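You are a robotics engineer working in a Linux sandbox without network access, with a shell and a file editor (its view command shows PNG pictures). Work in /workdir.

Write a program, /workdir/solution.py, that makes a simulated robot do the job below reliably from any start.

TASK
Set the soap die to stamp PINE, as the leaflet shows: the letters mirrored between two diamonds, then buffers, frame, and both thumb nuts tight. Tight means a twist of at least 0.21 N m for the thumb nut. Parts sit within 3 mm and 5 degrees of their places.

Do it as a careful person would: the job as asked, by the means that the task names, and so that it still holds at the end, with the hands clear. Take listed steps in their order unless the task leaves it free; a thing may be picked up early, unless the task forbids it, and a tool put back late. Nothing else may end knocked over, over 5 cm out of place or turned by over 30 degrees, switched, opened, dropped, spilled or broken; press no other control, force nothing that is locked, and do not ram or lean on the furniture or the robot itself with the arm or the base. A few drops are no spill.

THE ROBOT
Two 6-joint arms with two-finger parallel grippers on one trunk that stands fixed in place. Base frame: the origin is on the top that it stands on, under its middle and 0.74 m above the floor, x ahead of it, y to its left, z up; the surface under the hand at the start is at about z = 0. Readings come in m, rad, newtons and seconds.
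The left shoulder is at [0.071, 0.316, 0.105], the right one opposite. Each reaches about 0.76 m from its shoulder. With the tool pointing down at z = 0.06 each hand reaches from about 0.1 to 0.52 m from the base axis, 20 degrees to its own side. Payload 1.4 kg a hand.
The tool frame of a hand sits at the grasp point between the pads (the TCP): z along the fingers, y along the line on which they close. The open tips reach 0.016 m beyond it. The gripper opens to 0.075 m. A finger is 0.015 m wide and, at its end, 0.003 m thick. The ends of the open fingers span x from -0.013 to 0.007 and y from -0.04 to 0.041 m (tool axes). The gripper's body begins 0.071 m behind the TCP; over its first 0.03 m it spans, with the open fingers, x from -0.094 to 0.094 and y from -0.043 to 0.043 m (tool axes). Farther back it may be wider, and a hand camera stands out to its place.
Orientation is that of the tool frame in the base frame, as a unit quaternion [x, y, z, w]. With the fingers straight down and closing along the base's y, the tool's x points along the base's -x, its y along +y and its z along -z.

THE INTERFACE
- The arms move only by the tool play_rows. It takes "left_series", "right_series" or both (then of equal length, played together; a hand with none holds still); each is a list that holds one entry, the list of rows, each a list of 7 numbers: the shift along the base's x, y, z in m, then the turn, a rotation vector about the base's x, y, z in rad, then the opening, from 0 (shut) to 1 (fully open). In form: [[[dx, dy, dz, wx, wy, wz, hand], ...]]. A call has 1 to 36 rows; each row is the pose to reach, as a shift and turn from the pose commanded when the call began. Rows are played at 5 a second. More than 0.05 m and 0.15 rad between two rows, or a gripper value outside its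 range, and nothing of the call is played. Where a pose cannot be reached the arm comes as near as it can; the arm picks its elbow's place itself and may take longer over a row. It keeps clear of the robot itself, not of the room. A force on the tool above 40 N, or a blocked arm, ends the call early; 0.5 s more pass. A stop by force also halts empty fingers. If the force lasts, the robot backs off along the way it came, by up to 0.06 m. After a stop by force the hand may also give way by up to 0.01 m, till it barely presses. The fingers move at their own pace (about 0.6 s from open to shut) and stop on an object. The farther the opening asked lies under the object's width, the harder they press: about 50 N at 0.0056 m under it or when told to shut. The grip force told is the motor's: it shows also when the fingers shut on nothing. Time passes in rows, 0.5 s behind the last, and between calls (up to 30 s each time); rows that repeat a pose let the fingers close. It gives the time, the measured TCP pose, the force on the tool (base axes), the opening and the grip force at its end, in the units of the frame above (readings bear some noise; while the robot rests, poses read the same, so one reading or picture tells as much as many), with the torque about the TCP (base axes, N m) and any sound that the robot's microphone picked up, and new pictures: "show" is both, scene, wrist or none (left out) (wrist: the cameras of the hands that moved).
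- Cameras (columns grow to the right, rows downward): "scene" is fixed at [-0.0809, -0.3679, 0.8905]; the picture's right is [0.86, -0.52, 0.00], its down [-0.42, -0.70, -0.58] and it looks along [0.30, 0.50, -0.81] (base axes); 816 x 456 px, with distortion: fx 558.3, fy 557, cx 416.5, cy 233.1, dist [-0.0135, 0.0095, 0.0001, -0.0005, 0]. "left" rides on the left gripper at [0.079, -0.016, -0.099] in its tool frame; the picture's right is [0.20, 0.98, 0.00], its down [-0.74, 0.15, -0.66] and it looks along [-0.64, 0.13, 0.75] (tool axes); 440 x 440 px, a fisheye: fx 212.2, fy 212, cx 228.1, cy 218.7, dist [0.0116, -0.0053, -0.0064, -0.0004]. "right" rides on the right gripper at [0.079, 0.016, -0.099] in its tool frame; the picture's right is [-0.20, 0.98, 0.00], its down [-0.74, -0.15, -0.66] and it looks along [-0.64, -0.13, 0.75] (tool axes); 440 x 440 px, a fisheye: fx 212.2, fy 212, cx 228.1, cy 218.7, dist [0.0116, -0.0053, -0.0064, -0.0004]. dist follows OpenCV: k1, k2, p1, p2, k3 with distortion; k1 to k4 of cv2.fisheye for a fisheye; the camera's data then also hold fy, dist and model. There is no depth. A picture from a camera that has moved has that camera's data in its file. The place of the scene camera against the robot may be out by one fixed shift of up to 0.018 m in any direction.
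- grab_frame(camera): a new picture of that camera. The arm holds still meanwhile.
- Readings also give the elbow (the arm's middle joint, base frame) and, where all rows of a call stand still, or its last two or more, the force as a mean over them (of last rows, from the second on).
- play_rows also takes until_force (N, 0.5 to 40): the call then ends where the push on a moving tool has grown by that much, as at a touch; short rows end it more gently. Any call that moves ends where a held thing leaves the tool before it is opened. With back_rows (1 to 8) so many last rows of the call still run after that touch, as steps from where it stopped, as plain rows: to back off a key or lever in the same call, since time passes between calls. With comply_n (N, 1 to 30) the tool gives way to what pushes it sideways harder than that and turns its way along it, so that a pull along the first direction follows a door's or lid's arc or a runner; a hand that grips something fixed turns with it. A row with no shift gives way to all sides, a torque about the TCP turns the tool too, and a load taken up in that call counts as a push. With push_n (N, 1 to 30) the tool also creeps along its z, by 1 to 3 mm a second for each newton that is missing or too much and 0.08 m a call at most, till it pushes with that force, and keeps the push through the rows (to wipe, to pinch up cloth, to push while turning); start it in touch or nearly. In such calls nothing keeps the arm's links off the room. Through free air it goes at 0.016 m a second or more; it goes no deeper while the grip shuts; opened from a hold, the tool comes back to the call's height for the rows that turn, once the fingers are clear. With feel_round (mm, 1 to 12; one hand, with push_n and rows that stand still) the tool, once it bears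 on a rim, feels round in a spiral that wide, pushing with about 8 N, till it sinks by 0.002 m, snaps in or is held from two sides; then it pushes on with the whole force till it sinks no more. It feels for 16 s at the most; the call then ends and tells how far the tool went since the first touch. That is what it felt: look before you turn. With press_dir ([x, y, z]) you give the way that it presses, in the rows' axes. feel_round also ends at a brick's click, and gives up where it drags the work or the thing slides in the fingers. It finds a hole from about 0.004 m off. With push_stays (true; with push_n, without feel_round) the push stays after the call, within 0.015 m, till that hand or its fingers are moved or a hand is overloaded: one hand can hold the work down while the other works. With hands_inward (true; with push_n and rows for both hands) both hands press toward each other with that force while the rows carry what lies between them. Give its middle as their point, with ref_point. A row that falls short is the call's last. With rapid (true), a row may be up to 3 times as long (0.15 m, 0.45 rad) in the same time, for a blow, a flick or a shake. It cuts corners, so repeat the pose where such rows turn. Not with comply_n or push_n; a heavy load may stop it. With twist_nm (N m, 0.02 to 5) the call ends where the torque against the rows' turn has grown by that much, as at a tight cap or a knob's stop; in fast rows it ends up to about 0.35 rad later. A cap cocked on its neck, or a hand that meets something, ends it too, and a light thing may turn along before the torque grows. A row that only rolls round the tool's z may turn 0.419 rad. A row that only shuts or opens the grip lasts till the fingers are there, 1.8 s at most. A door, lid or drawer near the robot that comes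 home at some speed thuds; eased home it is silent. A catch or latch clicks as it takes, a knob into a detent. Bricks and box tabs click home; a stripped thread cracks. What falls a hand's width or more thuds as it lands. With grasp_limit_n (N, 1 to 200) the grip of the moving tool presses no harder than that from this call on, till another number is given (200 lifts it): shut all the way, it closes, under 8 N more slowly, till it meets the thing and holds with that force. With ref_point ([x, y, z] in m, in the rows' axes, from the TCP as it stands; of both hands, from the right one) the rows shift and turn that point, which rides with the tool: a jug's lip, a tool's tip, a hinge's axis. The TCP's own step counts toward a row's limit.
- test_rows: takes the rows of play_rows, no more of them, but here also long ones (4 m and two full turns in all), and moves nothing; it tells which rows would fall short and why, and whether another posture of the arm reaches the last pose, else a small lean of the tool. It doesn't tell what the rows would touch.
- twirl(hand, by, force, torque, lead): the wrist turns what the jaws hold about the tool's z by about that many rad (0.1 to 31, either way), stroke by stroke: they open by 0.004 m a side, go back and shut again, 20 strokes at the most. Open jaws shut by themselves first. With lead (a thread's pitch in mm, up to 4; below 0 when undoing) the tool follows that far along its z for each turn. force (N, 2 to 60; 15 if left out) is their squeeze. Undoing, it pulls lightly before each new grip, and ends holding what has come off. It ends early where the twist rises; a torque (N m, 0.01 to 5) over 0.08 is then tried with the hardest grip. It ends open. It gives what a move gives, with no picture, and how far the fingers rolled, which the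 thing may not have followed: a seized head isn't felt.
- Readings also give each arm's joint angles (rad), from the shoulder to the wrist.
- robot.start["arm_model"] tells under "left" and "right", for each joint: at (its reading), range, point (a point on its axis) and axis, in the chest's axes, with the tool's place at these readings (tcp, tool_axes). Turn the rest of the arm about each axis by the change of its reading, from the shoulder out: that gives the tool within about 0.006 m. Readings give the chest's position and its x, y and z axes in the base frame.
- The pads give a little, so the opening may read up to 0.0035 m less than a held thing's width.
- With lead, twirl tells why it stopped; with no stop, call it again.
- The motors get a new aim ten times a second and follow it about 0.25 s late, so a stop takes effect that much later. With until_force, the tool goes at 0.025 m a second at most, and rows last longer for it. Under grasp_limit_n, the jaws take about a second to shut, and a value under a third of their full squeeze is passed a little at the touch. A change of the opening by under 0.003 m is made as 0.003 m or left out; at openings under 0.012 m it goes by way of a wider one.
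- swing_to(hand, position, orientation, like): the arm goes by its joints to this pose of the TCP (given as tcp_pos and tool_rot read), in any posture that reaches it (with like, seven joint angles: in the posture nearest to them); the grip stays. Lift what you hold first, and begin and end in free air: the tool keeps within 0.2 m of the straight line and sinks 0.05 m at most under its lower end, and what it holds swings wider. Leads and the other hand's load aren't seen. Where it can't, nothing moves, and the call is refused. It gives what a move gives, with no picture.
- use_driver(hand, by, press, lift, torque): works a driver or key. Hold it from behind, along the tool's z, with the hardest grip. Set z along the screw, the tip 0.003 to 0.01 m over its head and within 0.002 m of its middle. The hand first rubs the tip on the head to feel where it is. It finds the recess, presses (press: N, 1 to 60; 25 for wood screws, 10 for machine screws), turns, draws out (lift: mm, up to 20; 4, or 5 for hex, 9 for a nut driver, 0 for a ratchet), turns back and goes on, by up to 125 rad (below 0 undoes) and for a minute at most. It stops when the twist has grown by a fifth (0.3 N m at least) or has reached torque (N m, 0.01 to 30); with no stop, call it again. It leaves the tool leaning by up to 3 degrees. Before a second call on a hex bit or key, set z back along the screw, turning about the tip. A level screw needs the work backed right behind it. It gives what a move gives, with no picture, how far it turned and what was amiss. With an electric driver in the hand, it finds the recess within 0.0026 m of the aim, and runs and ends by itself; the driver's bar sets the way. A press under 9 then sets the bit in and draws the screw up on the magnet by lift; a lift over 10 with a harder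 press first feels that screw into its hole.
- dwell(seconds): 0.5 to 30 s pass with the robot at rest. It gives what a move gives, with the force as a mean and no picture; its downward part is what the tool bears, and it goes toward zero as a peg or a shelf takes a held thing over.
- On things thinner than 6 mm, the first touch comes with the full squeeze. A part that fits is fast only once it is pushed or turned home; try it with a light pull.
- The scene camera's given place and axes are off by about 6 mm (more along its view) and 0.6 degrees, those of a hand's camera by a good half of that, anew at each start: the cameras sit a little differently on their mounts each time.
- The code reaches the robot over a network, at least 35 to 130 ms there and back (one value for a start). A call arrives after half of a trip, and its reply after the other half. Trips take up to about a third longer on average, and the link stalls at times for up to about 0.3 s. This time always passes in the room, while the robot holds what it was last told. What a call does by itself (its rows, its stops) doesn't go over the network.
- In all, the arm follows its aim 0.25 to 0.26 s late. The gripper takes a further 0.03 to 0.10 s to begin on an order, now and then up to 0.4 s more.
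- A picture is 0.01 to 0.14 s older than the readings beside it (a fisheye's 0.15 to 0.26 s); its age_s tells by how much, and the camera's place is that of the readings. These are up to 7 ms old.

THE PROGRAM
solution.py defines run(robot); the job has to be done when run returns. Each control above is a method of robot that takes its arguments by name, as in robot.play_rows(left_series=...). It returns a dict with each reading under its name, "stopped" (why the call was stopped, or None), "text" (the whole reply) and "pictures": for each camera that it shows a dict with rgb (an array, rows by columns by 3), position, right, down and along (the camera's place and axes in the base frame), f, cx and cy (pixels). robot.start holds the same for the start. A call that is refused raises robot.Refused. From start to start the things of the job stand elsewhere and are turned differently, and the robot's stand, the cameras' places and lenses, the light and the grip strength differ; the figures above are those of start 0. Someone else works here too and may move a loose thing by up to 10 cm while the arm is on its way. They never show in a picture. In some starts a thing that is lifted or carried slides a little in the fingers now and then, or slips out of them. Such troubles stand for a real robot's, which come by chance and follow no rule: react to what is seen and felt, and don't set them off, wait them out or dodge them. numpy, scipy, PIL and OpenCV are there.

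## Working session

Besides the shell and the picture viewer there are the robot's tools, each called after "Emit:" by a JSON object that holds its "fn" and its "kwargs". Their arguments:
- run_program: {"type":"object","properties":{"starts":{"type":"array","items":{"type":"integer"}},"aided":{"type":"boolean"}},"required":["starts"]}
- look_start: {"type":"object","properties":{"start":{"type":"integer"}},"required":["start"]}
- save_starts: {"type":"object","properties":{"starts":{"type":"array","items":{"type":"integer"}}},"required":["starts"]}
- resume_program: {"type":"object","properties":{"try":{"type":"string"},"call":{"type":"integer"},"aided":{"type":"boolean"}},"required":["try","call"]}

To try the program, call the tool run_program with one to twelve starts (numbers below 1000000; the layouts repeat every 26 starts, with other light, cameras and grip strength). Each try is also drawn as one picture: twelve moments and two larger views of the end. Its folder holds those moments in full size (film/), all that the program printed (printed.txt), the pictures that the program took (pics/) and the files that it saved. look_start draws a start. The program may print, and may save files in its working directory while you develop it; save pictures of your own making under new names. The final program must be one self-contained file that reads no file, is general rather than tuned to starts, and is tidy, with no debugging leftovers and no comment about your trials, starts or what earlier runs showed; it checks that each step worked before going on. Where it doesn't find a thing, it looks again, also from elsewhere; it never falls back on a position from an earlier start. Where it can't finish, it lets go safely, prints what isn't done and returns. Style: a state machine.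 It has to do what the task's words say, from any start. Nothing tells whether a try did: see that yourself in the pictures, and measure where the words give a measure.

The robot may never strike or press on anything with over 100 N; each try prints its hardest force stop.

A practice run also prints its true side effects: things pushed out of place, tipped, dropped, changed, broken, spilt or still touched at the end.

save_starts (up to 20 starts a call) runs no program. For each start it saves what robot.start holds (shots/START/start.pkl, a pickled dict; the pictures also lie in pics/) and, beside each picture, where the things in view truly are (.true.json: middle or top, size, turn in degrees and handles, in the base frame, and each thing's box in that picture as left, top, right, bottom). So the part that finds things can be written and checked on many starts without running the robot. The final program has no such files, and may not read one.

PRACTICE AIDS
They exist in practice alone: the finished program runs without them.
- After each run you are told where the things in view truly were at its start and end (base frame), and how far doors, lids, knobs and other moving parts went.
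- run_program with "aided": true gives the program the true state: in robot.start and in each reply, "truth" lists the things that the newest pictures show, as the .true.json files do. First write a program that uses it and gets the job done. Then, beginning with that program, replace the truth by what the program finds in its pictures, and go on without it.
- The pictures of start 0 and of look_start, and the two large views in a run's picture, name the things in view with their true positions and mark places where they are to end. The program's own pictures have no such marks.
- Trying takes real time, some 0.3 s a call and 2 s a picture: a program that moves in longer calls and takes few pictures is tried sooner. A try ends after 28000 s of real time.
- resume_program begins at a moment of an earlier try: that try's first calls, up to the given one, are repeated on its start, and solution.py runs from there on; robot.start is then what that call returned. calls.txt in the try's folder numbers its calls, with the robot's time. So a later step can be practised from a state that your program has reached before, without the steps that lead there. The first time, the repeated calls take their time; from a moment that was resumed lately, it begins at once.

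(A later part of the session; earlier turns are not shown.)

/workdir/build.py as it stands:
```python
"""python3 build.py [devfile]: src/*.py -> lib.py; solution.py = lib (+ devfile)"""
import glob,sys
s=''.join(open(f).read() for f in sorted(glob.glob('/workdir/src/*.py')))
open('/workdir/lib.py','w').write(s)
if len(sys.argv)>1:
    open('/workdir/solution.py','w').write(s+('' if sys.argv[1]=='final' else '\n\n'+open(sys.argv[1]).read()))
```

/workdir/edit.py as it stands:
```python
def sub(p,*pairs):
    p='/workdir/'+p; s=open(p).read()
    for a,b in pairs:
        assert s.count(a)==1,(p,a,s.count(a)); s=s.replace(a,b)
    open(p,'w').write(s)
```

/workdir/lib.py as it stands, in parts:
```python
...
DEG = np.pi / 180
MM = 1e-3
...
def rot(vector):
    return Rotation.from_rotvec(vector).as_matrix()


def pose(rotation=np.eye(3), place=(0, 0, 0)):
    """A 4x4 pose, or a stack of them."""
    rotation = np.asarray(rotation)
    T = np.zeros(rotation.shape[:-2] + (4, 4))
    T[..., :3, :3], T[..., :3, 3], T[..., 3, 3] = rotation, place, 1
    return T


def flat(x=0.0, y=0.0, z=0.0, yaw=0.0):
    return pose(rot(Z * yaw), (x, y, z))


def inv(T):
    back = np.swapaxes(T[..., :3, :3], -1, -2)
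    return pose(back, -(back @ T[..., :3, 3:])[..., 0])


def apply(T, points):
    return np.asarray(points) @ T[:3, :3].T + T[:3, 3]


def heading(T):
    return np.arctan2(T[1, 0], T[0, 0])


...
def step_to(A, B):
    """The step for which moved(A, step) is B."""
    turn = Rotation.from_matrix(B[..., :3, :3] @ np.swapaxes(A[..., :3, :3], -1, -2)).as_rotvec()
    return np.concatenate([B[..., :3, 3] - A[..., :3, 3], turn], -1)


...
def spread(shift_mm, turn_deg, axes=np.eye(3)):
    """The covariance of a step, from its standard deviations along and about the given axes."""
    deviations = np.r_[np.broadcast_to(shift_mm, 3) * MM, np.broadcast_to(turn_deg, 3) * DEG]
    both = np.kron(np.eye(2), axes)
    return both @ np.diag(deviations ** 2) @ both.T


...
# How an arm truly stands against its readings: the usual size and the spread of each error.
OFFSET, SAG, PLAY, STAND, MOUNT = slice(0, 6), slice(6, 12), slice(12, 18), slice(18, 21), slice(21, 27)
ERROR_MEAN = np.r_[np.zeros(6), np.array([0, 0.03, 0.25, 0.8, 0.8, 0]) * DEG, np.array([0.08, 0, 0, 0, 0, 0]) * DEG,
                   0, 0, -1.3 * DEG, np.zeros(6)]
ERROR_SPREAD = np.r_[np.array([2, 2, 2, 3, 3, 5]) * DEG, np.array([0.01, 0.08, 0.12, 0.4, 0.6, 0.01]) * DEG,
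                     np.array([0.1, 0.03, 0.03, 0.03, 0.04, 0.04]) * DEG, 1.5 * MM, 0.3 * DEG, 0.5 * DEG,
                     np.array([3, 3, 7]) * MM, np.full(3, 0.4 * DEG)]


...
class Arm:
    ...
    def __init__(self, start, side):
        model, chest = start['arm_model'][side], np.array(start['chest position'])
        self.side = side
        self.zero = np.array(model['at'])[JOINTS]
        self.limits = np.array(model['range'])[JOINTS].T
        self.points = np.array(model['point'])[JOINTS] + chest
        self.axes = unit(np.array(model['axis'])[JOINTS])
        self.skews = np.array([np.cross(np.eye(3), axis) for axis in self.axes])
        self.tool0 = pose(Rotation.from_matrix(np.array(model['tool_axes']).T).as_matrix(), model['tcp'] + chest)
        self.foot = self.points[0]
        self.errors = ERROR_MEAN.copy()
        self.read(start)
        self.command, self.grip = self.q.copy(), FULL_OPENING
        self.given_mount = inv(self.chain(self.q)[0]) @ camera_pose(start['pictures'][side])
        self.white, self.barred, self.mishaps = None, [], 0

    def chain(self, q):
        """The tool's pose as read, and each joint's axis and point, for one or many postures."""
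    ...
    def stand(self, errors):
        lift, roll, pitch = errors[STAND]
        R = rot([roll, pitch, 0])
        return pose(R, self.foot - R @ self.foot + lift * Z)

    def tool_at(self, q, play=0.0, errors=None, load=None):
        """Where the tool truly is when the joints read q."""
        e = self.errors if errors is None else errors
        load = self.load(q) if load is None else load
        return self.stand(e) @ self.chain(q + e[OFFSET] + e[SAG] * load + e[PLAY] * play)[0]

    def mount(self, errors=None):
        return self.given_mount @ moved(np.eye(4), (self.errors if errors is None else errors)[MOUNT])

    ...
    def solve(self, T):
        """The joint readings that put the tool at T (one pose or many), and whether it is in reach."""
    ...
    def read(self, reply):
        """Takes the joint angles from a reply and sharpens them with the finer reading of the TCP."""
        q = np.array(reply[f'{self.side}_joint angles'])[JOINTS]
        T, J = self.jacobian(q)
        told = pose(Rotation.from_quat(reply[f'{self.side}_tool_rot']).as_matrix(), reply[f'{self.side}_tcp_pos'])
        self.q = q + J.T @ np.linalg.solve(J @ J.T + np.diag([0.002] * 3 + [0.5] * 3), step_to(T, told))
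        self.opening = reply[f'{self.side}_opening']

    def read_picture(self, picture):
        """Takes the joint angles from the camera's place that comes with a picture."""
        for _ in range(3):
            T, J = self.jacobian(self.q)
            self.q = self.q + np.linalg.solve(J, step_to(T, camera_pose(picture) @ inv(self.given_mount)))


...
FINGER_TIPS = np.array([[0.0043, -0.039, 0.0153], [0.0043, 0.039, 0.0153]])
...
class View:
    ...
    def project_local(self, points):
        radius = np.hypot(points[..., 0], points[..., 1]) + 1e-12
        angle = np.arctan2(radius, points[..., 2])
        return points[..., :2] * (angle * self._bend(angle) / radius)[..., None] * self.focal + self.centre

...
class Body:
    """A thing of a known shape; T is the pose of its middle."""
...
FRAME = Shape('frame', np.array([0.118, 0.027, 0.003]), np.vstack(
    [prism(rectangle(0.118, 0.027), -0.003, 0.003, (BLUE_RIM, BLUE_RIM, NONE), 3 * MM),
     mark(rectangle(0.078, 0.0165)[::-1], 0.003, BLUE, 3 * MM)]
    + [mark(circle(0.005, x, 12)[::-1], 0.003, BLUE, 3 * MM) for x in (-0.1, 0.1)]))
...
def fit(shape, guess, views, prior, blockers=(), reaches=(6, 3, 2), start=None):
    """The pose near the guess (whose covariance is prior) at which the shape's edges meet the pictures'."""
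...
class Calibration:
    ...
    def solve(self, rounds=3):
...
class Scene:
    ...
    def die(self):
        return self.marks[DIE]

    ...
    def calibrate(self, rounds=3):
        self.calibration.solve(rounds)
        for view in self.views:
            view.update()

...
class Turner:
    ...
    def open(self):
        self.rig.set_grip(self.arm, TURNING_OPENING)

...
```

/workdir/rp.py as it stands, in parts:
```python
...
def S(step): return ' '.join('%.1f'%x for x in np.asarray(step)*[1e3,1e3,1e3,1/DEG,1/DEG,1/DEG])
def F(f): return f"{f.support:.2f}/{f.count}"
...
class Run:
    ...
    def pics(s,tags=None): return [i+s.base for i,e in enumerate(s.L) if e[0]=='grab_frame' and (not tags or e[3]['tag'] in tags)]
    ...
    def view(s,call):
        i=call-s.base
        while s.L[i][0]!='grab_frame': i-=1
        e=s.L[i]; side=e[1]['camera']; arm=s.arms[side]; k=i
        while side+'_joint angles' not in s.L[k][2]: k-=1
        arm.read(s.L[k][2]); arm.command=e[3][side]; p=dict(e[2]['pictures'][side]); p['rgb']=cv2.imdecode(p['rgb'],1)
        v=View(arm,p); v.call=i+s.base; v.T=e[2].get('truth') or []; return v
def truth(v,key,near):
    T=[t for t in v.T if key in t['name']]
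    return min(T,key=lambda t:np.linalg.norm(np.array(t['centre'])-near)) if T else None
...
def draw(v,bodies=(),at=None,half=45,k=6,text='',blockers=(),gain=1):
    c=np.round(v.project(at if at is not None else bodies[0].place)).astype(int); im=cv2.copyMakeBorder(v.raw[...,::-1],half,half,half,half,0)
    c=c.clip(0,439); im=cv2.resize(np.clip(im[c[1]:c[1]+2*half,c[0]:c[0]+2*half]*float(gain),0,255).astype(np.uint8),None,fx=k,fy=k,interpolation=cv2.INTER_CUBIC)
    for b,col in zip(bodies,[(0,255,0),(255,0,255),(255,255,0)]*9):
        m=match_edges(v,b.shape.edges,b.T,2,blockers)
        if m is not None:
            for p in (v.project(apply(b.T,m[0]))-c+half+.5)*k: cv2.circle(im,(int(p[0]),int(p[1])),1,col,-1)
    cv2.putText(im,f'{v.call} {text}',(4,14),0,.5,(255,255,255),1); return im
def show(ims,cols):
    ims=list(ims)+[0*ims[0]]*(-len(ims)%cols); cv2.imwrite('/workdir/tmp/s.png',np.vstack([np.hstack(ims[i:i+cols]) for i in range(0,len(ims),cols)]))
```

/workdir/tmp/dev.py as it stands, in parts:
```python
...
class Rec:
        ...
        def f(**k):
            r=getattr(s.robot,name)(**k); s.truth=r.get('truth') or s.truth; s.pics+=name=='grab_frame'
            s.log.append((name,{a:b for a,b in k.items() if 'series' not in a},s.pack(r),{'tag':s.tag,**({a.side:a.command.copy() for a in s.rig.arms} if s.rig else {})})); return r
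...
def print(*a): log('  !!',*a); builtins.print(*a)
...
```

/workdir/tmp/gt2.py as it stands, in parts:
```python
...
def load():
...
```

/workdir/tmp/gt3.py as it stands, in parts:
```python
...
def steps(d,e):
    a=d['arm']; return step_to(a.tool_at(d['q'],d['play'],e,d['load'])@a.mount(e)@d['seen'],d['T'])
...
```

```bash
cd /workdir && cat > tmp/gt7.py <<'EOF'
from gt3 import *
import gt3
# params: 27 old + dx,dy ; pseudo measurement at home
def tool(a,q,play,e,load): return flat(e[27],e[28])@a.tool_at(q,play,e,load)
def steps2(d,e):
    a=d['arm']; return step_to(tool(a,d['q'],d['play'],e,d['load'])@a.mount(e)@d['seen'],d['T'])
SP=np.r_[ERROR_SPREAD*2,.03,.03]; SP[18]=.03; MEAN=np.r_[ERROR_MEAN,0,0]
def solve2(d,SP,MEAN,home,hs=.5e-3,steps=steps2,tool=tool):
    a=d['arm']; x=np.zeros(len(SP)); w=np.ones(len(d['q'])); lh=a.load(home); ph=a.chain(home)[0][:3,3]
    def res(x,w):
        e=MEAN+x*SP
        m=(d['W']@steps(d,e)[...,None])[...,0]*w[:,None]
        t=(d['tipview'].project_local(apply(inv(a.mount(e)),FINGER_TIPS))-d['tips']).ravel()/.5
        return np.r_[m.ravel(),t,(tool(a,home,0,e,lh)[:3,3]-ph)/hs,x]
    for it in range(4):
        s=least_squares(res,x,args=(w,),method='lm',max_nfev=3*len(SP)); x=s.x
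        chi=((d['W']@steps(d,MEAN+x*SP)[...,None])**2).mean((1,2)); w=1/np.sqrt(1+chi/3)
    e=MEAN+x*SP
    return e,np.sqrt(chi),np.sqrt(np.diag(np.linalg.inv(s.jac.T@s.jac)))*SP,tool(a,home,0,e,lh)[:3,3]-ph
HOME=np.array([0,25,75,81,90,0])*DEG
if __name__=='__main__':
  E=[]
  for d in sets:
    e,chi,sd,h=solve2(d,SP,MEAN,HOME); d['e2']=e; d['chi']=chi; d['sd']=sd
    print(d['name'][4:].ljust(8),d['arm'].side[0],len(chi),'chi %.2f %.2f'%(np.median(chi),np.percentile(chi,90)),'off',e[OFFSET]/DEG,'sag',(e[SAG]/DEG)[1:5].round(2).tolist(),'play',(e[PLAY]/DEG).round(2).tolist(),'tilt',e[19:21]/DEG,'h',h*1e3)
  pickle.dump(sets,open('tmp/gtsets.pkl','wb'))
  good=[d for d in sets if len(d['q'])>=30]; E=np.array([d['e2'] for d in good]); SD=np.array([d['sd'] for d in good])
  U=np.r_[[1/DEG]*18,1e3,1/DEG,1/DEG,[1e3]*3,[1/DEG]*3,1e3,1e3]
  np.set_printoptions(precision=2)
  for n,s in(('off',OFFSET),('sag',SAG),('play',PLAY),('stand',STAND),('mount',MOUNT)): print(n,'mean',(E.mean(0)*U)[s],'std',(E.std(0)*U)[s],'sd',(SD.mean(0)*U)[s])
EOF
./py tmp/gt7.py
```

```text
start1   l 10 chi 0.57 1.24 off [-0.5  0.1 -0.1 -0.5 -1.3 -1.1] sag [0.09, 0.09, 0.65, 0.63] play [-0.08, -0.01, 0.04, 0.02, -0.03, -0.01] tilt [-0.  -0.8] h [ 0.1 -0.2  0. ]
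start1   r 80 chi 0.81 1.67 off [ 0.6 -0.5  0.6 -3.   1.3 -1. ] sag [0.1, -0.08, 0.72, 1.37] play [-0.01, 0.0, 0.02, 0.05, 0.01, 0.08] tilt [-0.  -0.9] h [-0.6 -0.2 -0. ]
start19  l 83 chi 0.79 1.21 off [ 0.5  0.3  0.9  1.4  1.7 -1.3] sag [0.05, -0.25, 0.74, -0.36] play [0.16, 0.01, 0.01, 0.01, 0.05, 0.08] tilt [-0.  -1.2] h [ 0.2  0.2 -0.5]
start19  r 11 chi 0.91 2.06 off [ 0.3  0.2 -0.4 -4.6 -0.1 -2.2] sag [0.03, 0.2, 0.51, 0.63] play [0.08, 0.04, -0.02, 0.02, 0.08, 0.0] tilt [ 0.2 -0.3] h [-0.2 -0.1 -0.2]
start23  l 30 chi 0.86 1.14 off [ 0.2  0.9  1.1  1.3  0.3 -1.6] sag [0.07, -0.13, 0.58, 1.72] play [0.06, -0.01, -0.02, 0.04, 0.03, 0.0] tilt [-0.3 -1.5] h [0.1 0.1 0.1]
start23  r 89 chi 1.02 1.86 off [ 0.5  0.4  0.9 -2.2  1.1 -2.1] sag [0.03, -0.17, 0.65, 0.17] play [0.03, -0.01, 0.0, 0.03, -0.04, 0.01] tilt [-0.  -1.4] h [ 0.2 -0.5 -0.4]
start0   l 96 chi 0.84 2.20 off [-0.3  1.1  0.5  0.2 -1.4  7.6] sag [0.02, -0.13, 0.8, 0.8] play [0.06, 0.02, 0.02, 0.04, 0.07, 0.02] tilt [ 0.2 -1.5] h [-0.  -1.3  0.3]
start0   r 25 chi 1.10 4.86 off [ 0.5  1.2 -0.9 -0.9  2.1 -1. ] sag [-0.01, 0.11, 0.24, -0.26] play [0.11, 0.01, 0.01, -0.01, 0.02, 0.03] tilt [ 0.  -0.7] h [0.  0.1 0.1]
start13  l 113 chi 1.00 2.82 off [0.6 0.7 1.1 4.2 2.6 0.3] sag [0.02, -0.21, 1.08, 0.62] play [0.01, 0.01, 0.01, -0.02, 0.07, 0.08] tilt [ 0.  -1.1] h [ 1.   1.1 -0.2]
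start13  r 12 chi 0.64 0.83 off [ 0.7  0.4  0.8  1.   1.1 -0.6] sag [0.12, 0.15, 0.13, 0.59] play [0.11, -0.03, 0.0, -0.0, 0.04, -0.0] tilt [ 0.3 -1.7] h [-0.5 -0.   0.2]
start14  l 35 chi 0.96 2.97 off [-0.9  1.7  0.1 -1.7 -2.6 -0.2] sag [0.06, -0.09, 0.53, 1.46] play [-0.02, 0.01, -0.01, -0.03, 0.05, 0.01] tilt [-0.5 -2.1] h [-0.7 -0.2 -0.2]
start14  r 94 chi 1.05 2.24 off [ 0.4 -0.1  0.8 -2.6  1.1 -5. ] sag [0.06, -0.2, 0.65, -0.28] play [0.06, 0.0, -0.0, 0.02, 0.1, 0.04] tilt [-0.1 -1.1] h [ 0.1 -0.2 -1.1]
start18  l 72 chi 0.89 1.35 off [-0.2  1.8  0.4  0.1 -0.3 -0.7] sag [-0.01, -0.04, 0.48, 1.02] play [0.05, 0.01, 0.0, 0.03, 0.11, -0.04] tilt [-0.2 -1.7] h [ 0.2  0.5 -0.1]
start18  r 50 chi 1.01 2.28 off [-0.2 -0.2  0.7  4.9 -1.6 -4.1] sag [0.05, -0.17, 0.62, 1.61] play [0.07, -0.04, -0.0, 0.01, 0.08, 0.03] tilt [-0.2 -1. ] h [-0.9  0.3  0.1]
start2   l 19 chi 0.81 1.25 off [ 0.3  0.3 -0.4  2.3  1.2  1.1] sag [0.1, 0.22, 0.24, 1.2] play [0.06, 0.01, 0.01, -0.03, 0.0, 0.05] tilt [-0.7 -1.3] h [-0.5 -0.  -0. ]
start2   r 93 chi 0.90 1.97 off [ 0.6 -0.4  1.6  1.   1.2  1.1] sag [0.1, -0.16, 0.95, 1.65] play [0.11, 0.01, -0.02, 0.01, 0.02, 0.08] tilt [ 0.  -1.1] h [-0.6 -0.6  0.3]
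start4   l 91 chi 0.90 2.71 off [-0.1  0.5  0.7  0.8  0.4 -3.7] sag [0.04, -0.05, 0.7, -0.0] play [0.04, 0.05, 0.02, 0.04, 0.01, 0.01] tilt [-0.  -1.3] h [ 0.4 -0.2 -0.1]
start4   r 23 chi 0.65 1.57 off [ 0.2  0.7 -0.6  0.9  0.4 -3.5] sag [0.05, 0.18, 0.1, 0.71] play [0.05, 0.0, -0.02, 0.01, -0.02, -0.0] tilt [ 0.1 -1.1] h [-0.  -0.4  0.3]
start5   l 92 chi 0.94 3.39 off [-0.4  0.5  1.   3.5 -0.1 -2. ] sag [0.04, -0.19, 0.97, 1.35] play [0.15, 0.05, -0.02, 0.01, -0.01, 0.07] tilt [ 0.1 -1. ] h [-0.1  0.1  0.4]
start5   r 18 chi 1.05 1.67 off [ 0.2 -0.  -0.5 -2.  -0.5 -4. ] sag [0.08, 0.31, -0.31, 0.48] play [0.09, -0.01, -0.01, 0.01, -0.01, 0.05] tilt [ 0.2 -1.2] h [-0.1  0.3 -0.1]
start7   l 19 chi 0.69 1.14 off [-0.  -0.1 -1.4  3.  -0.1  1.5] sag [0.1, 0.3, 0.11, 1.55] play [0.15, -0.0, 0.02, -0.01, 0.05, 0.07] tilt [-0.3 -1. ] h [-1.  -0.1 -0.3]
start7   r 66 chi 0.80 1.16 off [ 0.1 -0.   1.3  1.   0.1 -0.8] sag [0.09, -0.24, 1.09, 1.13] play [0.0, -0.0, -0.0, 0.01, 0.02, -0.0] tilt [-0.  -1.2] h [-0.4  0.5  0.2]
start8   l 16 chi 0.71 1.30 off [ 0.2  0.4 -0.5  2.1  0.5 -3. ] sag [0.1, 0.2, 0.28, 0.61] play [0.07, 0.04, 0.02, -0.04, -0.01, 0.05] tilt [-0.3 -1.4] h [-0.2 -0.1 -0.3]
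start8   r 103 chi 0.90 1.86 off [-0.5 -0.4  1.3  1.3 -2.7 -2.9] sag [0.12, -0.07, 0.88, 0.88] play [0.07, 0.01, -0.0, -0.0, 0.04, 0.04] tilt [-0.2 -1.7] h [-0.1  0.4  0.1]
off mean [ 0.06  0.41  0.87  0.67  0.07 -1.09] std [0.45 0.7  0.37 2.28 1.51 2.83] sd [0.05 0.2  0.42 0.16 0.06 0.25]
sag mean [ 0.    0.06 -0.15  0.76  0.88 -0.  ] std [0.   0.03 0.06 0.19 0.68 0.  ] sd [0.02 0.01 0.1  0.16 0.42 0.02]
play mean [0.06 0.01 0.   0.01 0.04 0.03] std [0.05 0.02 0.01 0.02 0.04 0.04] sd [0.03 0.02 0.02 0.02 0.03 0.05]
stand mean [-3.09 -0.08 -1.31] std [2.41 0.16 0.32] sd [0.71 0.06 0.09]
mount mean [-0.81  0.75 -0.89 -0.28  0.27 -0.09] std [2.41 1.85 3.5  0.17 0.43 0.36] sd [0.52 0.28 0.33 0.08 0.17 0.19]
```

```bash
cd /workdir && cat > tmp/ed.py <<'EOF'
from edit import sub
sub('src/20_arm.py',
("""OFFSET, SAG, PLAY, STAND, MOUNT = slice(0, 6), slice(6, 12), slice(12, 18), slice(18, 21), slice(21, 27)
ERROR_MEAN = np.r_[np.zeros(6), np.array([0, 0.03, 0.25, 0.8, 0.8, 0]) * DEG, np.array([0.08, 0, 0, 0, 0, 0]) * DEG,
                   0, 0, -1.3 * DEG, np.zeros(6)]
ERROR_SPREAD = np.r_[np.array([2, 2, 2, 3, 3, 5]) * DEG, np.array([0.01, 0.08, 0.12, 0.4, 0.6, 0.01]) * DEG,
                     np.array([0.1, 0.03, 0.03, 0.03, 0.04, 0.04]) * DEG, 1.5 * MM, 0.3 * DEG, 0.5 * DEG,
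                     np.array([3, 3, 7]) * MM, np.full(3, 0.4 * DEG)]
""","""OFFSET, SAG, PLAY, STAND, MOUNT = (slice(first, first + 6) for first in range(0, 30, 6))
ERROR_UNITS = np.r_[[DEG] * 18, ([MM] * 3 + [DEG] * 3) * 2]
ERROR_MEAN = ERROR_UNITS * np.ravel([(0, 0.4, 0.8, 0.5, 0, 0),
                                     (0, 0.06, -0.13, 0.76, 0.85, 0),
                                     (0.06, 0.01, 0, 0.01, 0.04, 0.03),
                                     (0, 0, 0, -0.05, -1.3, 0),
                                     (0, 0, 0, 0, 0, 0)])
ERROR_SPREAD = ERROR_UNITS * np.ravel([(0.6, 0.8, 0.6, 2.7, 2, 3.5),
                                       (0.01, 0.035, 0.08, 0.22, 0.6, 0.01),
                                       (0.05, 0.02, 0.02, 0.02, 0.04, 0.04),
                                       (0.6, 0.6, 0.6, 0.2, 0.35, 0.01),
                                       (3, 3, 6, 0.4, 0.4, 0.4)])
HOME = np.array([0, 25, 75, 81, 90, 0]) * DEG
"""),
("""        self.foot = self.points[0]
""","""        self.foot = self.points[0]
        self.home, self.home_load = self.chain(HOME)[0][:3, 3], self.load(HOME)
"""),
("""        lift, roll, pitch = errors[STAND]
        R = rot([roll, pitch, 0])
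        return pose(R, self.foot - R @ self.foot + lift * Z)
""","""        \"\"\"How the whole arm is displaced: such that the TCP of its home posture is nearly where it reads.\"\"\"
        R, bent = rot(errors[STAND][3:]), self.chain(HOME + errors[OFFSET] + errors[SAG] * self.home_load)[0]
        return pose(R, self.home + errors[STAND][:3] - R @ bent[:3, 3])
"""))
EOF
./py tmp/ed.py; cp lib.py tmp/lib_023.py; python3 build.py; cat > tmp/gt8.py <<'EOF'
"""re-solve the online calibration of old runs with the present model; prediction errors against truth"""
import pickle,sys
from rp import *
np.set_printoptions(precision=1,linewidth=220,suppress=True)
sets=pickle.load(open('tmp/gtsets.pkl','rb'))
def upgrade(j):
    for a in j.rig.arms:
        a.home,a.home_load=a.chain(HOME)[0][:3,3],a.load(HOME); a.errors=ERROR_MEAN.copy()
allr=[]
for name in sorted({d['name'] for d in sets}):
    r=Run(name); j=r.j; upgrade(j); cal=j.scene.calibration; cal.solve(8)
    print(name,'die',(j.scene.die.place*1e3).round(1),round(heading(j.scene.die.T)/DEG,1))
    for d in sets:
        if d['name']==name:
            a=r.arms[d['arm'].side]
            st=step_to(a.tool_at(d['q'],d['play'],None,d['load'])@a.mount()@d['seen'],d['T'])*[1e3,1e3,1e3,1/DEG,1/DEG,1/DEG]
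            out=''
            for k in('block','frame','die'):
                m=np.array([o['kind']==k and o['tag'] in(('reach','grasp') if k!='die' else ('check',)) and o['sup']>.65 and np.linalg.norm(o['seen'][:3,3])<.22 for o in d['obs']])
                if m.any(): out+=f' | {k} {m.sum()} mean {st[m].mean(0)[:3]} max {np.abs(st[m]).max(0)}'
            if out: print('  ',a.side[0],out)
EOF
./py tmp/gt8.py
```

```text
021_start1 die [ 221.5 -299.9   10. ] -90.1
   r  | block 18 mean [ 0.3 -3.6 -0.1] max [1.2 4.7 0.8 1.  1.8 0.8] | die 4 mean [-0.8 -1.3 -0.3] max [1.  3.3 1.  0.4 1.4 0.3]
021_start19 die [320.2 250.3  10. ] -90.1
   l  | block 18 mean [-0.1 -0.3 -0.4] max [1.  1.5 1.7 1.4 1.2 0.8] | die 5 mean [-0.2 -1.4 -1.4] max [1.2 5.8 6.1 0.5 6.8 0.4]
021_start23 die [ 320.1 -249.9   10. ] -90.1
   l  | block 9 mean [ 0.4 -0.3 -1.1] max [1.3 1.3 1.9 1.  1.1 0.6]
   r  | block 9 mean [-0.2 -1.2 -0.6] max [1.1 2.1 1.3 0.7 0.8 0.5] | die 4 mean [-0.1 -0.6 -0.7] max [0.8 1.7 3.6 0.7 3.4 0.5]
023_start0 die [320.7 150.   10. ] -90.1
   l  | block 18 mean [-1.2 -1.4 -0.4] max [1.9 2.9 1.5 0.8 1.5 0.6] | die 3 mean [-0.8 -3.1 -2.3] max [ 1.8 10.1  6.8  0.9  5.5  0.3]
   r  | frame 3 mean [ 0.5 -0.7 -0.2] max [1.  0.8 0.5 0.8 3.9 0.4] | die 1 mean [1.5 0.4 5.7] max [1.5 0.4 5.7 0.2 8.9 0.2]
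023_start13 die [320.1 248.7  10. ] -89.9
   l  | block 18 mean [ 0.6 -0.5 -0.3] max [1.6 1.5 1.2 1.3 2.3 0.8] | frame 6 mean [-4.6  4.8 -1.3] max [14.8 15.3  4.4  4.6  7.1  0.2] | die 3 mean [0.3 6.2 2.6] max [ 2.  13.4 12.3  1.1  4.6  0.4]
023_start14 die [ 369.1 -126.    10. ] -45.3
   l  | block 6 mean [-1.7 -2.3 -1.3] max [3.2 3.1 2.9 0.8 0.4 0.8]
   r  | block 12 mean [-2.7 -2.4 -0.2] max [4.1 3.3 1.1 1.1 1.5 0.7] | frame 3 mean [-0.6  1.9 -0.1] max [0.8 2.2 1.9 3.6 4.5 0.7] | die 3 mean [-1.8 -0.6 -0.6] max [2.2 0.7 1.2 0.7 0.5 0.6]
023_start18 die [ 320.9 -150.    10. ] -90.0
   l  | block 18 mean [-0.5  0.6 -1. ] max [1.1 2.3 1.8 1.  0.9 1.5] | die 1 mean [-0.1 -0.2  0.2] max [0.1 0.2 0.2 0.1 0.1 0.2]
   r  | frame 3 mean [-0.8  1.1  0. ] max [1.1 1.6 0.3 0.4 1.3 0.2] | die 2 mean [-0.5  0.8 -0. ] max [0.8 1.4 0.1 0.1 0.8 0.3]
023_start2 die [ 320.7 -249.    10. ] -90.2
   r  | block 18 mean [-0.5 -2.1 -0.4] max [1.6 3.  1.7 0.9 0.9 0.9] | frame 3 mean [-1.1  0.3 -0.6] max [1.5 1.7 1.2 0.9 2.1 0.1] | die 4 mean [-1.1 -0.6 -0.1] max [1.4 1.1 0.6 0.7 1.5 0.5]
023_start4 die [320.1 150.   10. ] -90.1
   l  | block 18 mean [ 0.1 -1.2 -0.4] max [0.8 2.9 2.1 1.4 1.6 1. ] | die 4 mean [-0.6 -0.8 -3.3] max [2.  1.7 7.1 1.3 6.  0.5]
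   r  | frame 3 mean [ 0.1 -0.1  0.6] max [0.5 0.6 0.9 2.9 4.1 0.4]
023_start5 die [320.3 250.3  10. ] -90.0
   l  | block 18 mean [-1.2 -1.3 -0.1] max [2.3 2.8 1.4 1.3 1.3 0.9] | frame 1 mean [-3.3  3.5 -1.5] max [3.3 3.5 1.5 0.4 3.  0.4] | die 3 mean [-2.4  3.6 -5.8] max [3.3 8.4 9.2 1.6 8.4 0.4]
   r  | frame 3 mean [-0.4  1.6 -0.1] max [0.9 2.2 0.9 0.2 6.2 0.5]
023_start7 die [ 320.7 -250.3   10. ] -90.1
   r  | block 15 mean [-0.2  0.1 -0.5] max [1.2 1.  1.6 1.3 2.1 1.3] | die 2 mean [-0.9  0.5 -0.3] max [1.1 0.7 0.5 0.4 1.  0.3]
023_start8 die [ 270.4 -299.9   10. ] -90.0
   r  | block 18 mean [ 0.  -0.9 -0.9] max [1.1 2.  1.7 0.8 1.  1.1] | frame 3 mean [-0.   0.9  0.1] max [0.4 1.2 0.8 1.1 1.2 0.6] | die 3 mean [-0.   0.1  0. ] max [0.  0.5 0.2 0.1 0.8 0.2]
```

```bash
cd /workdir && cat >> rp.py <<'EOF'
def upgraded(name):
    """Run whose calibration is solved anew with the present error model"""
    r=Run(name)
    for a in r.j.rig.arms:
        if len(a.errors)!=len(ERROR_MEAN): a.home,a.home_load=a.chain(HOME)[0][:3,3],a.load(HOME); a.errors=ERROR_MEAN.copy()
    r.j.scene.calibrate(8); return r
EOF
cat > tmp/d1.py <<'EOF'
from rp import *
ims=[]
for name,calls in(('023_start13',(442,448,464,494,503,513)),('023_start5',(359,368,376)),('023_start14',())):
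    r=upgraded(name); M=r.j.scene.marks[FRAME]
    if not calls: calls=[c for c in r.pics(('reach',)) if np.linalg.norm(r.view(c).tool[:3,3]-M.place)<.12][:3]
    for c in calls:
        v=r.view(c); f=fit(FRAME,M.T,[v],spread((6,6,.5),(.5,.5,4)),(),(12,8,4,2,2)); g=fit(FRAME,f.T,[v],spread((6,6,2),(1,1,4)),(),(4,2,2))
        print(name,c,v.arm.side,(v.tool[:3,3]*1e3).round(),F(f),S(step_to(M.T,f.T)),'|',F(g),S(step_to(M.T,g.T)),truth(v,'die frame',M.place)['centre'],M.place*1e3)
        ims.append(draw(v,[Body(FRAME,f.T)],half=200,k=1))
show(ims,4)
EOF
./py tmp/d1.py; grep -A45 "frame plan" runs/023_start14/log.txt | head -60 | cut -c1-200
```

```text
023_start13 442 left [503.  10.  92.] 0.23/326 11.7 0.6 0.0 -0.1 -0.0 1.6 | 0.24/328 12.2 0.6 -0.8 -0.6 -0.3 1.3 [0.501, 0.013, 0.017] [502.9  12.5  17. ]
023_start13 448 left [497.  26.  80.] 0.24/336 0.1 8.7 0.1 -0.1 -0.0 -0.0 | 0.26/335 -0.1 9.0 2.0 -0.4 0.0 -0.1 [0.501, 0.013, 0.017] [502.9  12.5  17. ]
023_start13 464 left [514.   3.  92.] 0.04/298 1.4 -3.9 0.0 -0.1 -0.0 -0.2 | 0.05/299 1.9 -5.1 0.2 -0.2 -0.1 -0.4 [0.501, 0.013, 0.017] [502.9  12.5  17. ]
023_start13 494 left [475.  52.  85.] 0.82/338 0.2 -2.2 0.1 0.1 -0.2 -0.2 | 0.83/338 0.1 -2.0 0.5 0.6 -0.7 -0.2 [0.501, 0.013, 0.017] [502.9  12.5  17. ]
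023_start13 503 left [504.   9.  41.] 0.55/335 8.4 -7.4 0.7 0.3 0.1 -0.1 | 0.68/334 8.4 -7.5 3.6 1.6 -1.7 -0.2 [0.501, 0.013, 0.017] [502.9  12.5  17. ]
023_start13 513 left [490.  30.  78.] 0.80/338 0.7 -1.9 0.5 -0.1 -0.4 -0.1 | 0.81/338 0.6 -1.7 1.5 0.4 -0.9 -0.1 [0.501, 0.013, 0.017] [502.9  12.5  17. ]
023_start5 359 left [457. -63.  37.] 0.21/315 3.2 -9.7 0.2 -0.4 -0.1 0.2 | 0.22/316 3.3 -9.4 -0.3 -0.9 -0.5 0.1 [0.447, -0.058, 0.017] [448.1 -58.3  17. ]
023_start5 368 left [469. -54.  99.] 0.09/281 -5.9 -5.2 0.0 -0.0 0.0 -1.2 | 0.11/282 -6.8 -5.6 1.1 -0.6 -0.1 -0.9 [0.447, -0.058, 0.017] [448.1 -58.3  17. ]
023_start5 376 left [461. -66.  90.] 0.11/289 -0.3 0.2 0.1 0.1 -0.0 0.7 | 0.12/287 -0.3 1.0 1.7 0.6 -0.1 0.4 [0.447, -0.058, 0.017] [448.1 -58.3  17. ]
023_start14 370 right [ 599. -282.   85.] 0.79/336 -0.6 -1.2 0.5 0.0 -0.2 -0.1 | 0.82/336 -0.8 -0.9 1.8 0.3 -0.4 -0.1 [0.636, -0.33, 0.017] [ 637.2 -330.7   17. ]
023_start14 372 right [ 599. -283.   49.] 0.77/311 -0.6 -1.1 0.0 0.2 -0.1 -0.2 | 0.77/311 -0.6 -1.1 -0.2 0.6 -0.7 -0.2 [0.636, -0.33, 0.017] [ 637.2 -330.7   17. ]
023_start14 398 right [ 542. -317.   87.] 0.20/289 6.3 -2.8 0.1 0.0 -0.1 -0.4 | 0.22/289 6.5 -3.5 0.6 0.6 -0.1 -0.3 [0.52, -0.306, 0.017] [ 637.2 -330.7   17. ]
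368 588s frame plan right final cost 13.0 lean -22 x -60 [649,-331,17]->[378,-129,35] j6 -115 -75
373 600s frame reach 0.5 0.7 1.5 0.0 -0.1 0.1 0.77/309 moved -1.3 -0.9 0.1 0.2 -0.2 -0.2
376 604s frame grasp held -0.7 0.0 1.4 -0.0 0.0 0.0 0.74/290 open 0.0534 F 56.6
     held 377 -0.5 0.3 1.5 -0.1 0.1 0.2 0.70/257 | slid 0.3 0.3 1.3 -0.3 -0.1 0.1 0.69/254 px 0.6  tz -0 tilt 2
  !! frame: stopped in row 7 (right hand): the held thing left the tool; the commanded pose is now the measured one
379 607s frame carry FAILED 0.74/290 off -0.6 0.3 -0.2 0.1 -0.1 0.0
380 609s frame recover 
382 614s frame search ['[533,-308,16]']
384 614s frame plan right final cost 2.3 lean -15 x -2 [533,-308,16]->[378,-129,35] j6 40 77
  !! frame: the fingers do not get round the part
391 625s frame reach FAILED 0.75/311 off -2.4 0.3 2.2 -0.3 0.5 0.1
392 628s frame recover 
394 630s frame search ['[534,-308,18]']
396 630s frame plan right final cost 2.9 lean -15 x 18 [534,-308,18]->[378,-129,35] j6 39 74
  !! frame: the fingers do not get round the part
403 641s frame reach FAILED 0.76/294 off 1.5 1.6 -0.2 0.1 -0.5 0.3
404 644s frame recover 
406 646s frame search ['[545,-307,31]']
408 646s frame plan right final cost 3.2 lean -15 x -22 [545,-307,31]->[378,-129,35] j6 41 81
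  !! frame: the part is not where it was
410 649s frame reach FAILED 0.29/338 off -7.2 -2.0 -3.7 6.0 -4.8 -0.3
410 649s frame recover 
412 649s frame plan right final cost 5.9 lean -15 x -24 [533,-307,17]->[378,-129,35] j6 41 81
419 660s frame reach -0.8 -0.3 0.8 0.1 0.1 -0.1 0.77/334 moved -0.7 -0.5 -0.5 -0.5 0.2 0.1
422 664s frame grasp held 0.4 0.0 0.4 0.0 -0.2 0.0 0.78/333 open 0.0531 F 56.6
     held 423 0.3 0.2 0.3 -0.2 -0.3 -0.4 0.76/307 | slid 0.3 0.2 0.2 -0.2 -0.3 -0.4 0.77/307 px 0.8  tz 0 tilt 6
     held 425 1.0 0.1 3.1 0.2 2.7 0.0 0.46/309 | slid 1.0 0.1 3.1 0.2 2.7 0.0 0.73/309 px 3.5 ADOPTED tz 1 tilt 4
     held 427 1.0 0.1 3.2 0.4 2.7 0.0 0.73/309 | slid 1.0 0.1 3.3 0.4 2.7 0.0 0.73/309 px 0.1  tz 0 tilt 1
427 671s frame aim miss -1.7 -1.6 23.1 -0.2 0.9 -0.1
   dab 3.3 2.9 19.5 -0.1 0.3 -0.2 rim 20 Fz 2.8
     held 433 1.1 0.1 3.1 0.2 2.7 0.0 0.75/309 | slid 1.1 0.1 3.1 0.2 2.7 0.0 0.75/310 px 0.1  tz 1 tilt 1
433 680s frame feel_height -0.1 drift -0.7 -1.0 0.0 -0.0 0.0 -0.1
   dab -0.6 -0.5 12.2 -0.1 0.4 0.2 rim 20 Fz -0.6
   dab -0.4 -0.4 0.8 -0.1 -0.1 0.2 rim 20 Fz 2.9
441 692s frame check 0.81/238 off 0.5 -0.3 0.7 0.8 -0.3 -0.0 [([368, -128, 35], -45.0, 0)]
446 706s left thum examine [188,176,13] lean 40 0.99/4 [([491, -382, 16], -12.0, 0)]
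451 717s left thum examine [504,-383,16] lean 0 0.78/182 [([491, -382, 16], -12.0, 0)]
453 717s left thum plan right final cost 0.2 lean -0 x 0 [504,-383,16]->[307,-59,45] j6 -47 -51
458 724s left thum reach 0.2 -0.6 1.2 -0.0 -0.2 -0.0 0.75/92 moved 0.1 -0.2 0.1 0.1 0.0 -0.5
461 728s left thum grasp held 0.3 0.0 1.1 0.0 0.1 0.0 0.66/92 open 0.0288 F 57.6
     held 462 0.2 0.1 1.1 -0.0 0.1 -0.0 0.55/57 | slid -0.2 0.1 1.6 -0.0 -0.5 -0.0 0.56/57 px 0.2  tz -0 tilt 5
     held 464 0.4 0.0 1.1 0.0 0.1 0.0 0.58/58 | slid 1.3 0.2 -0.1 0.1 1.1 -0.0 0.61/57 px 0.1  tz -1 tilt 0
     held 466 0.3 0.1 1.1 0.0 -0.1 -0.0 0.62/57 | slid 0.7 0.1 0.4 0.0 -1.1 -0.0 0.63/57 px 0.2  tz -0 tilt 1
466 735s left thum aim miss -2.5 -0.2 16.0 0.1 0.4 0.2
   dab -5.9 -1.4 14.2 -0.0 -0.1 0.0 rim 14 Fz 5.7
     held 472 -0.1 0.0 1.7 0.0 -0.4 -0.0 0.62/58 | slid 0.8 0.1 0.3 0.1 -0.2 -0.0 0.65/58 px 0.1  tz 0 tilt 0
472 744s left thum feel_height 0.7 drift -0.1 0.2 0.0 -0.0 -0.0 0.0
   dab 0.1 -0.6 7.3 -0.1 -0.2 0.1 rim 14 Fz -1.3
495 766s left thum start_thread 
498 769s left thum check 0.75/92 off 0.3 0.3 6.0 0.7 -0.9 0.1 [([297, -57, 52], -154.0, 0)]
502 779s right thu examine [558,-395,16] lean 0 0.72/182 [([545, -394, 16], -12.0, 0)]
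504 779s right thu plan right RELAY cost 4.2 lean -15 x -3 [558,-395,16]->[360,-240,8] j6 16 1
511 791s right thu reach 0.5 0.6 -1.1 0.0 0.1 0.2 0.76/92 moved 1.6 -1.9 -0.1 -0.1 -0.1 -0.2
514 795s right thu grasp held 2.0 0.0 -1.3 0.0 -0.2 0.0 0.67/92 open 0.0283 F 57.0
     held 515 2.4 0.1 -1.4 -0.0 -0.6 -0.0 0.68/56 | slid 3.3 0.2 -2.6 0.0 -0.8 -0.0 0.73/54 px 0.5  tz 1 tilt 2
     held 517 2.5 -0.0 -1.4 0.0 -1.0 0.0 0.65/55 | slid 3.7 0.2 -2.9 0.0 -1.7 -0.0 0.73/54 px 1.0  tz -0 tilt 1
521 809s right thu lay_down taken 0.00 [([348, -239, 8], 28.0, 0)]
523 809s right thu plan right final cost 0.0 lean -0 x 0 [359,-241,8]->[449,-199,45] j6 1 31
529 817s right thu reach 0.2 -0.5 -0.2 -0.1 -0.0 0.0 0.69/92 moved 0.4 0.4 -0.0 0.0 -0.0 0.5
532 821s right thu grasp held -0.3 0.0 -0.3 0.0 -0.0 0.0 0.57/92 open 0.0283 F 57.2
```

View /workdir/tmp/s.png

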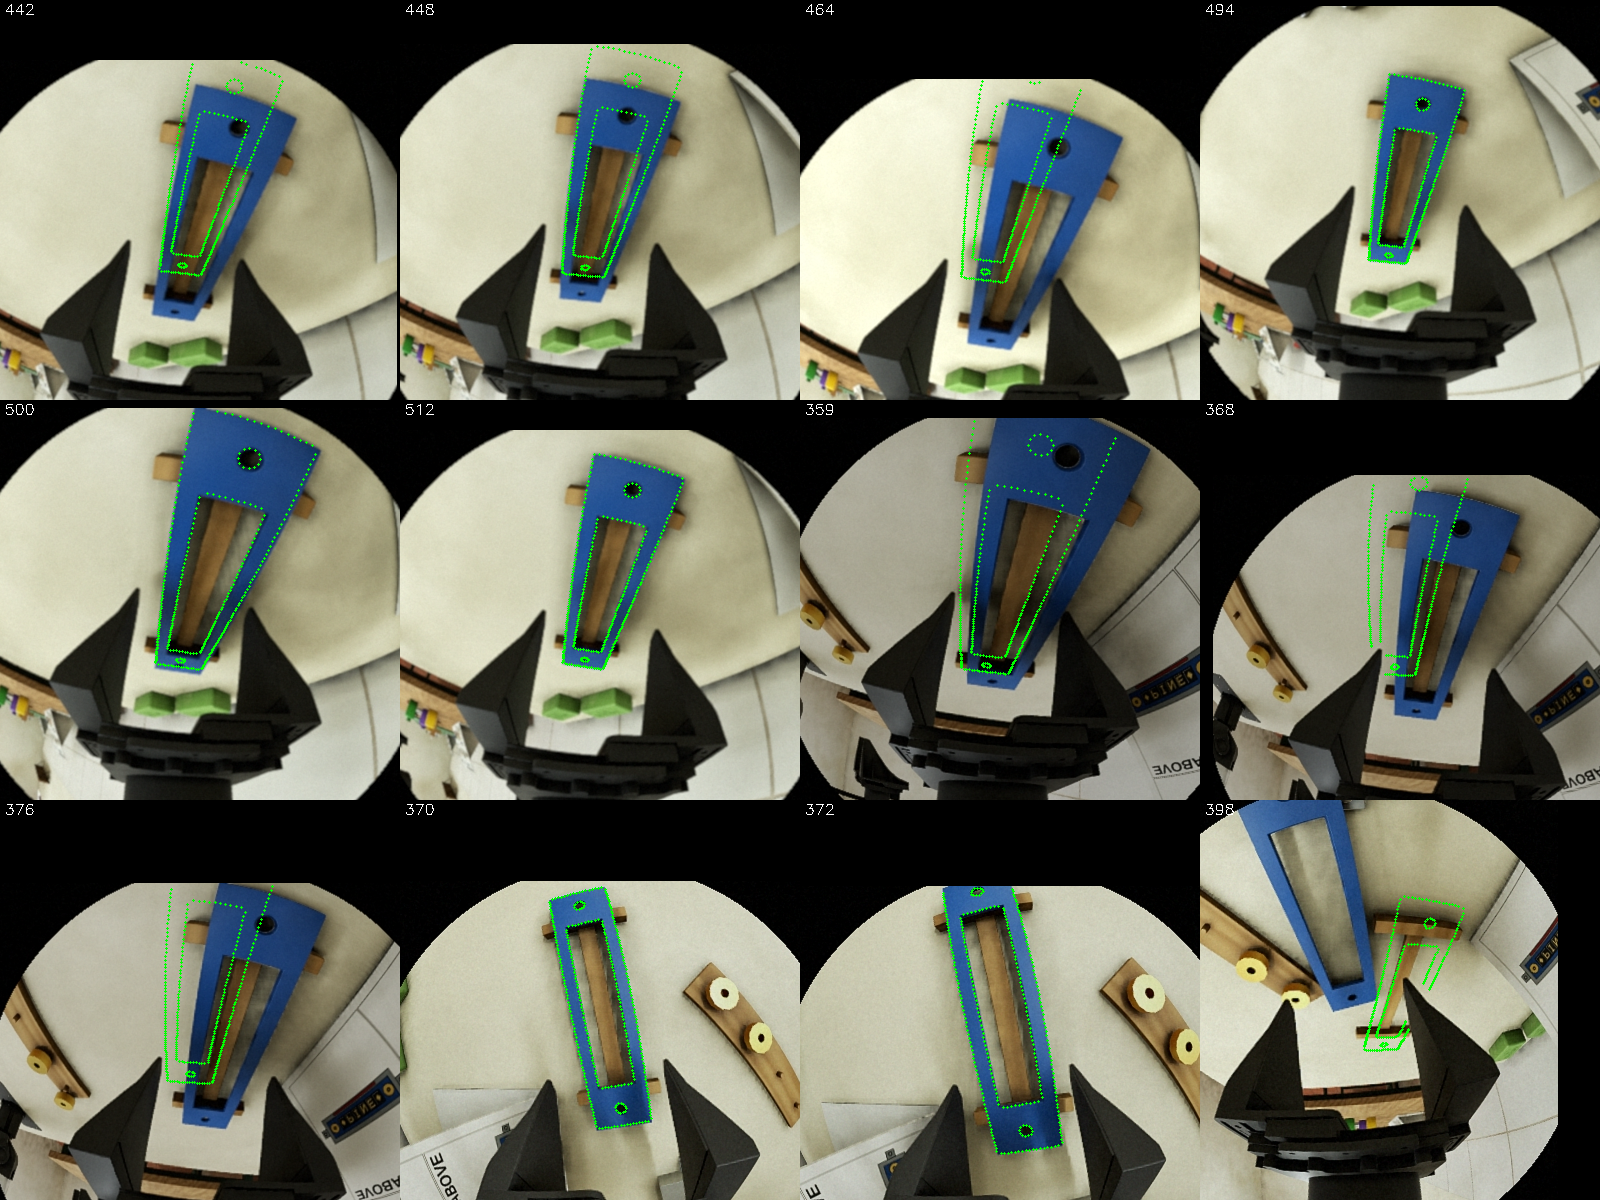

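```bash
cd /workdir && cat > tmp/d2.py <<'EOF'
import sys
from rp import *
r=Run(sys.argv[1]); side=sys.argv[4]; arm=r.arms[side]
for c in range(int(sys.argv[2]),int(sys.argv[3])+1):
    e=r.L[c]; rep=e[2]; nxt=r.L[c+1][3]
    if side+'_joint angles' in rep: arm.read(rep); x=''
    elif side in rep.get('pictures',{}): p=rep['pictures'][side]; arm.read_picture(p); x='age %.2f'%p.get('age_s',-1)
    else: x='-'
    print(c,e[3]['tag'][:7],e[0][:5],'t',rep.get('time_s'),'q',(arm.q/DEG).round(1),'cmd-q',((nxt[side]-arm.q)/DEG).round(1),(arm.chain(arm.q)[0][:3,3]*1e3).round(),x,rep.get(side+'_ft_force'),[k for k in rep if ' ' in k and 'joint' not in k and 'chest' not in k],rep.get('stopped'))
EOF
./py tmp/d2.py 023_start13 440 449 left; ./py tmp/d2.py 023_start13 463 464 left;  ./py tmp/d2.py 023_start13 497 504 left; ./py tmp/d2.py 023_start14 385 392 right
```

```text
440 plan test_ t None q [-63.4   6.9  94.7  73.8  88.9  35. ] cmd-q [ 97.8   5.1   5.   -9.7  -2.  -60.2] [214. 544. 134.] - None ['every row is in reach'] None
441 reach play_ t 659.1 q [ 33.2  57.3  25.5  74.8  81.  -23.4] cmd-q [-0.3  1.6 -2.1  1.8 -0.3 -0.1] [500.   1. 100.]  [-5.7, 3.9, -1.5] [] None
442 reach grab_ t None q [ 33.2  57.3  25.   75.1  81.  -23.4] cmd-q [-0.3  1.6 -1.6  1.5 -0.2 -0.2] [500.   1. 102.] age 0.17 None [] None
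443 search play_ t 661.6 q [43.3 33.1 48.7 83.5 86.4 -0.9] cmd-q [-0.1 -0.4  1.1  1.7  0.2  0.2] [357.   8. 177.]  [2.0, -1.8, 1.5] [] None
444 search grab_ t None q [43.3 33.2 48.5 83.6 86.3 -0.8] cmd-q [-0.1 -0.5  1.3  1.6  0.2  0. ] [356.   7. 177.] age 0.16 None [] None
445 plan test_ t None q [43.3 33.2 48.5 83.6 86.3 -0.8] cmd-q [-0.1 -0.5  1.3  1.6  0.2  0. ] [356.   7. 177.] - None ['every row is in reach'] None
446 plan test_ t None q [43.3 33.2 48.5 83.6 86.3 -0.8] cmd-q [-0.1 -0.5  1.3  1.6  0.2  0. ] [356.   7. 177.] - None ['every row is in reach'] None
447 reach play_ t 665.7 q [ 33.4  56.7  29.1  76.   84.4 -24.6] cmd-q [-0.1  1.3 -3.9  6.5 -0.2 -0.3] [494.  17.  86.]  [-4.8, 3.2, -3.5] [] None
448 reach grab_ t None q [ 33.4  56.7  29.   75.9  84.4 -24.6] cmd-q [-0.1  1.4 -3.9  6.5 -0.2 -0.3] [494.  16.  87.] age 0.17 None [] None
449 search play_ t 668.2 q [42.6 31.4 51.9 83.6 86.6 -0.8] cmd-q [-0.1 -0.2  0.2  0.7 -0.   0. ] [352.  19. 175.]  [3.1, -2.2, 2.7] [] None
463 reach play_ t 686.4 q [ 33.1  57.9  24.4  72.4  80.6 -23.8] cmd-q [-0.   2.6 -3.4  5.7 -0.   0.2] [511.  -6. 103.]  [-4.7, 3.6, -2.5] [] None
464 reach grab_ t None q [ 33.2  58.   24.2  72.5  80.6 -23.7] cmd-q [-0.1  2.5 -3.2  5.6  0.   0.1] [511.  -6. 102.] age 0.18 None [] None
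497 reach play_ t 726.4 q [ 33.3  57.2  28.9  73.5  80.8 -23.5] cmd-q [-0.1  1.5 -5.1  2.5 -0.1  0. ] [496.   2.  84.]  [2.9, -1.6, 0.2] [] None
498 reach grab_ t None q [ 33.3  57.4  28.6  73.7  80.7 -23.5] cmd-q [-0.1  1.3 -4.9  2.3 -0.  -0. ] [496.   2.  84.] age 0.17 None [] None
499 reach play_ t 728.7 q [ 33.2  62.3  27.1  73.   80.7 -23.5] cmd-q [ 0.   0.8 -2.5  0.8  0.1  0. ] [500.   0.  48.]  [-1.5, 2.1, -1.4] [] None
500 reach grab_ t None q [ 33.3  62.6  26.6  73.3  80.7 -23.5] cmd-q [-0.   0.5 -1.9  0.5  0.2 -0.1] [500.  -0.  48.] age 0.18 None [] None
501 reach play_ t 730.7 q [ 33.3  63.2  29.8  69.4  81.1 -23.4] cmd-q [-0.   0.5 -1.9  0.9  0.   0. ] [505.  -2.  29.]  [1.7, -1.5, 0.1] [] None
502 reach play_ t 732.2 q [ 33.4  63.1  28.6  69.8  81.2 -23.4] cmd-q [-0.   0.6 -0.7  0.5 -0.1 -0.1] [507.  -4.  36.]  [4.2, -2.7, 0.6] [] None
503 reach play_ t 733.8 q [ 33.3  63.   30.3  68.8  81.1 -23.5] cmd-q [ 0.1  0.7 -2.4  1.5  0.1  0.1] [506.  -2.  29.]  [-1.9, 1.3, -0.5] [] None
504 recover play_ t 736.4 q [ 33.3  59.2  25.9  72.5  81.2 -23.4] cmd-q [-0.   2.3 -6.7  3.7 -0.2 -0.1] [507.  -3.  83.]  [-0.8, -0.8, -0.8] [] None
385 reach play_ t 617.7 q [-1.4 52.7 35.9 85.7 98.  40. ] cmd-q [0.1 0.  0.1 0.1 0.4 0.2] [ 524. -306.   86.]  [5.8, -0.1, 1.3] [] None
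386 reach grab_ t None q [-1.4 52.9 35.6 85.9 98.  40. ] cmd-q [ 0.1 -0.2  0.4 -0.2  0.3  0.2] [ 524. -306.   86.] age 0.25 None [] None
387 reach play_ t 620.0 q [-1.1 56.3 40.1 81.9 98.5 39.9] cmd-q [ 0.   0.  -0.6  0.2 -0.1  0. ] [ 523. -306.   40.]  [1.9, 0.1, 0.3] [] None
388 reach grab_ t None q [-1.1 56.5 39.8 82.1 98.5 40. ] cmd-q [ 0.1 -0.1 -0.4 -0.  -0.1 -0.1] [ 523. -306.   40.] age 0.26 None [] None
389 reach play_ t 621.9 q [-0.9 54.8 45.2 77.9 98.7 39.9] cmd-q [ 0.1  0.7  0.1 -0.2  0.   0. ] [ 523. -305.   30.]  [4.2, 0.5, 4.1] [] None
390 reach play_ t 623.5 q [-0.9 55.1 44.6 78.3 98.7 39.9] cmd-q [ 0.1  0.3  0.7 -0.6  0.   0. ] [ 523. -305.   30.]  [-7.0, -0.6, 0.2] [] None
391 reach play_ t 625.1 q [-1.  55.  44.8 78.1 98.7 39.8] cmd-q [ 0.1  0.5  0.4 -0.4  0.1  0.1] [ 523. -305.   30.]  [-3.2, -0.2, 2.0] [] None
392 recover play_ t 627.5 q [-1.2 51.9 37.1 84.7 98.6 39.8] cmd-q [ 0.2  0.3 -0.3  0.1  0.1  0.1] [ 525. -307.   87.]  [-1.2, 0.4, 0.3] [] None
```

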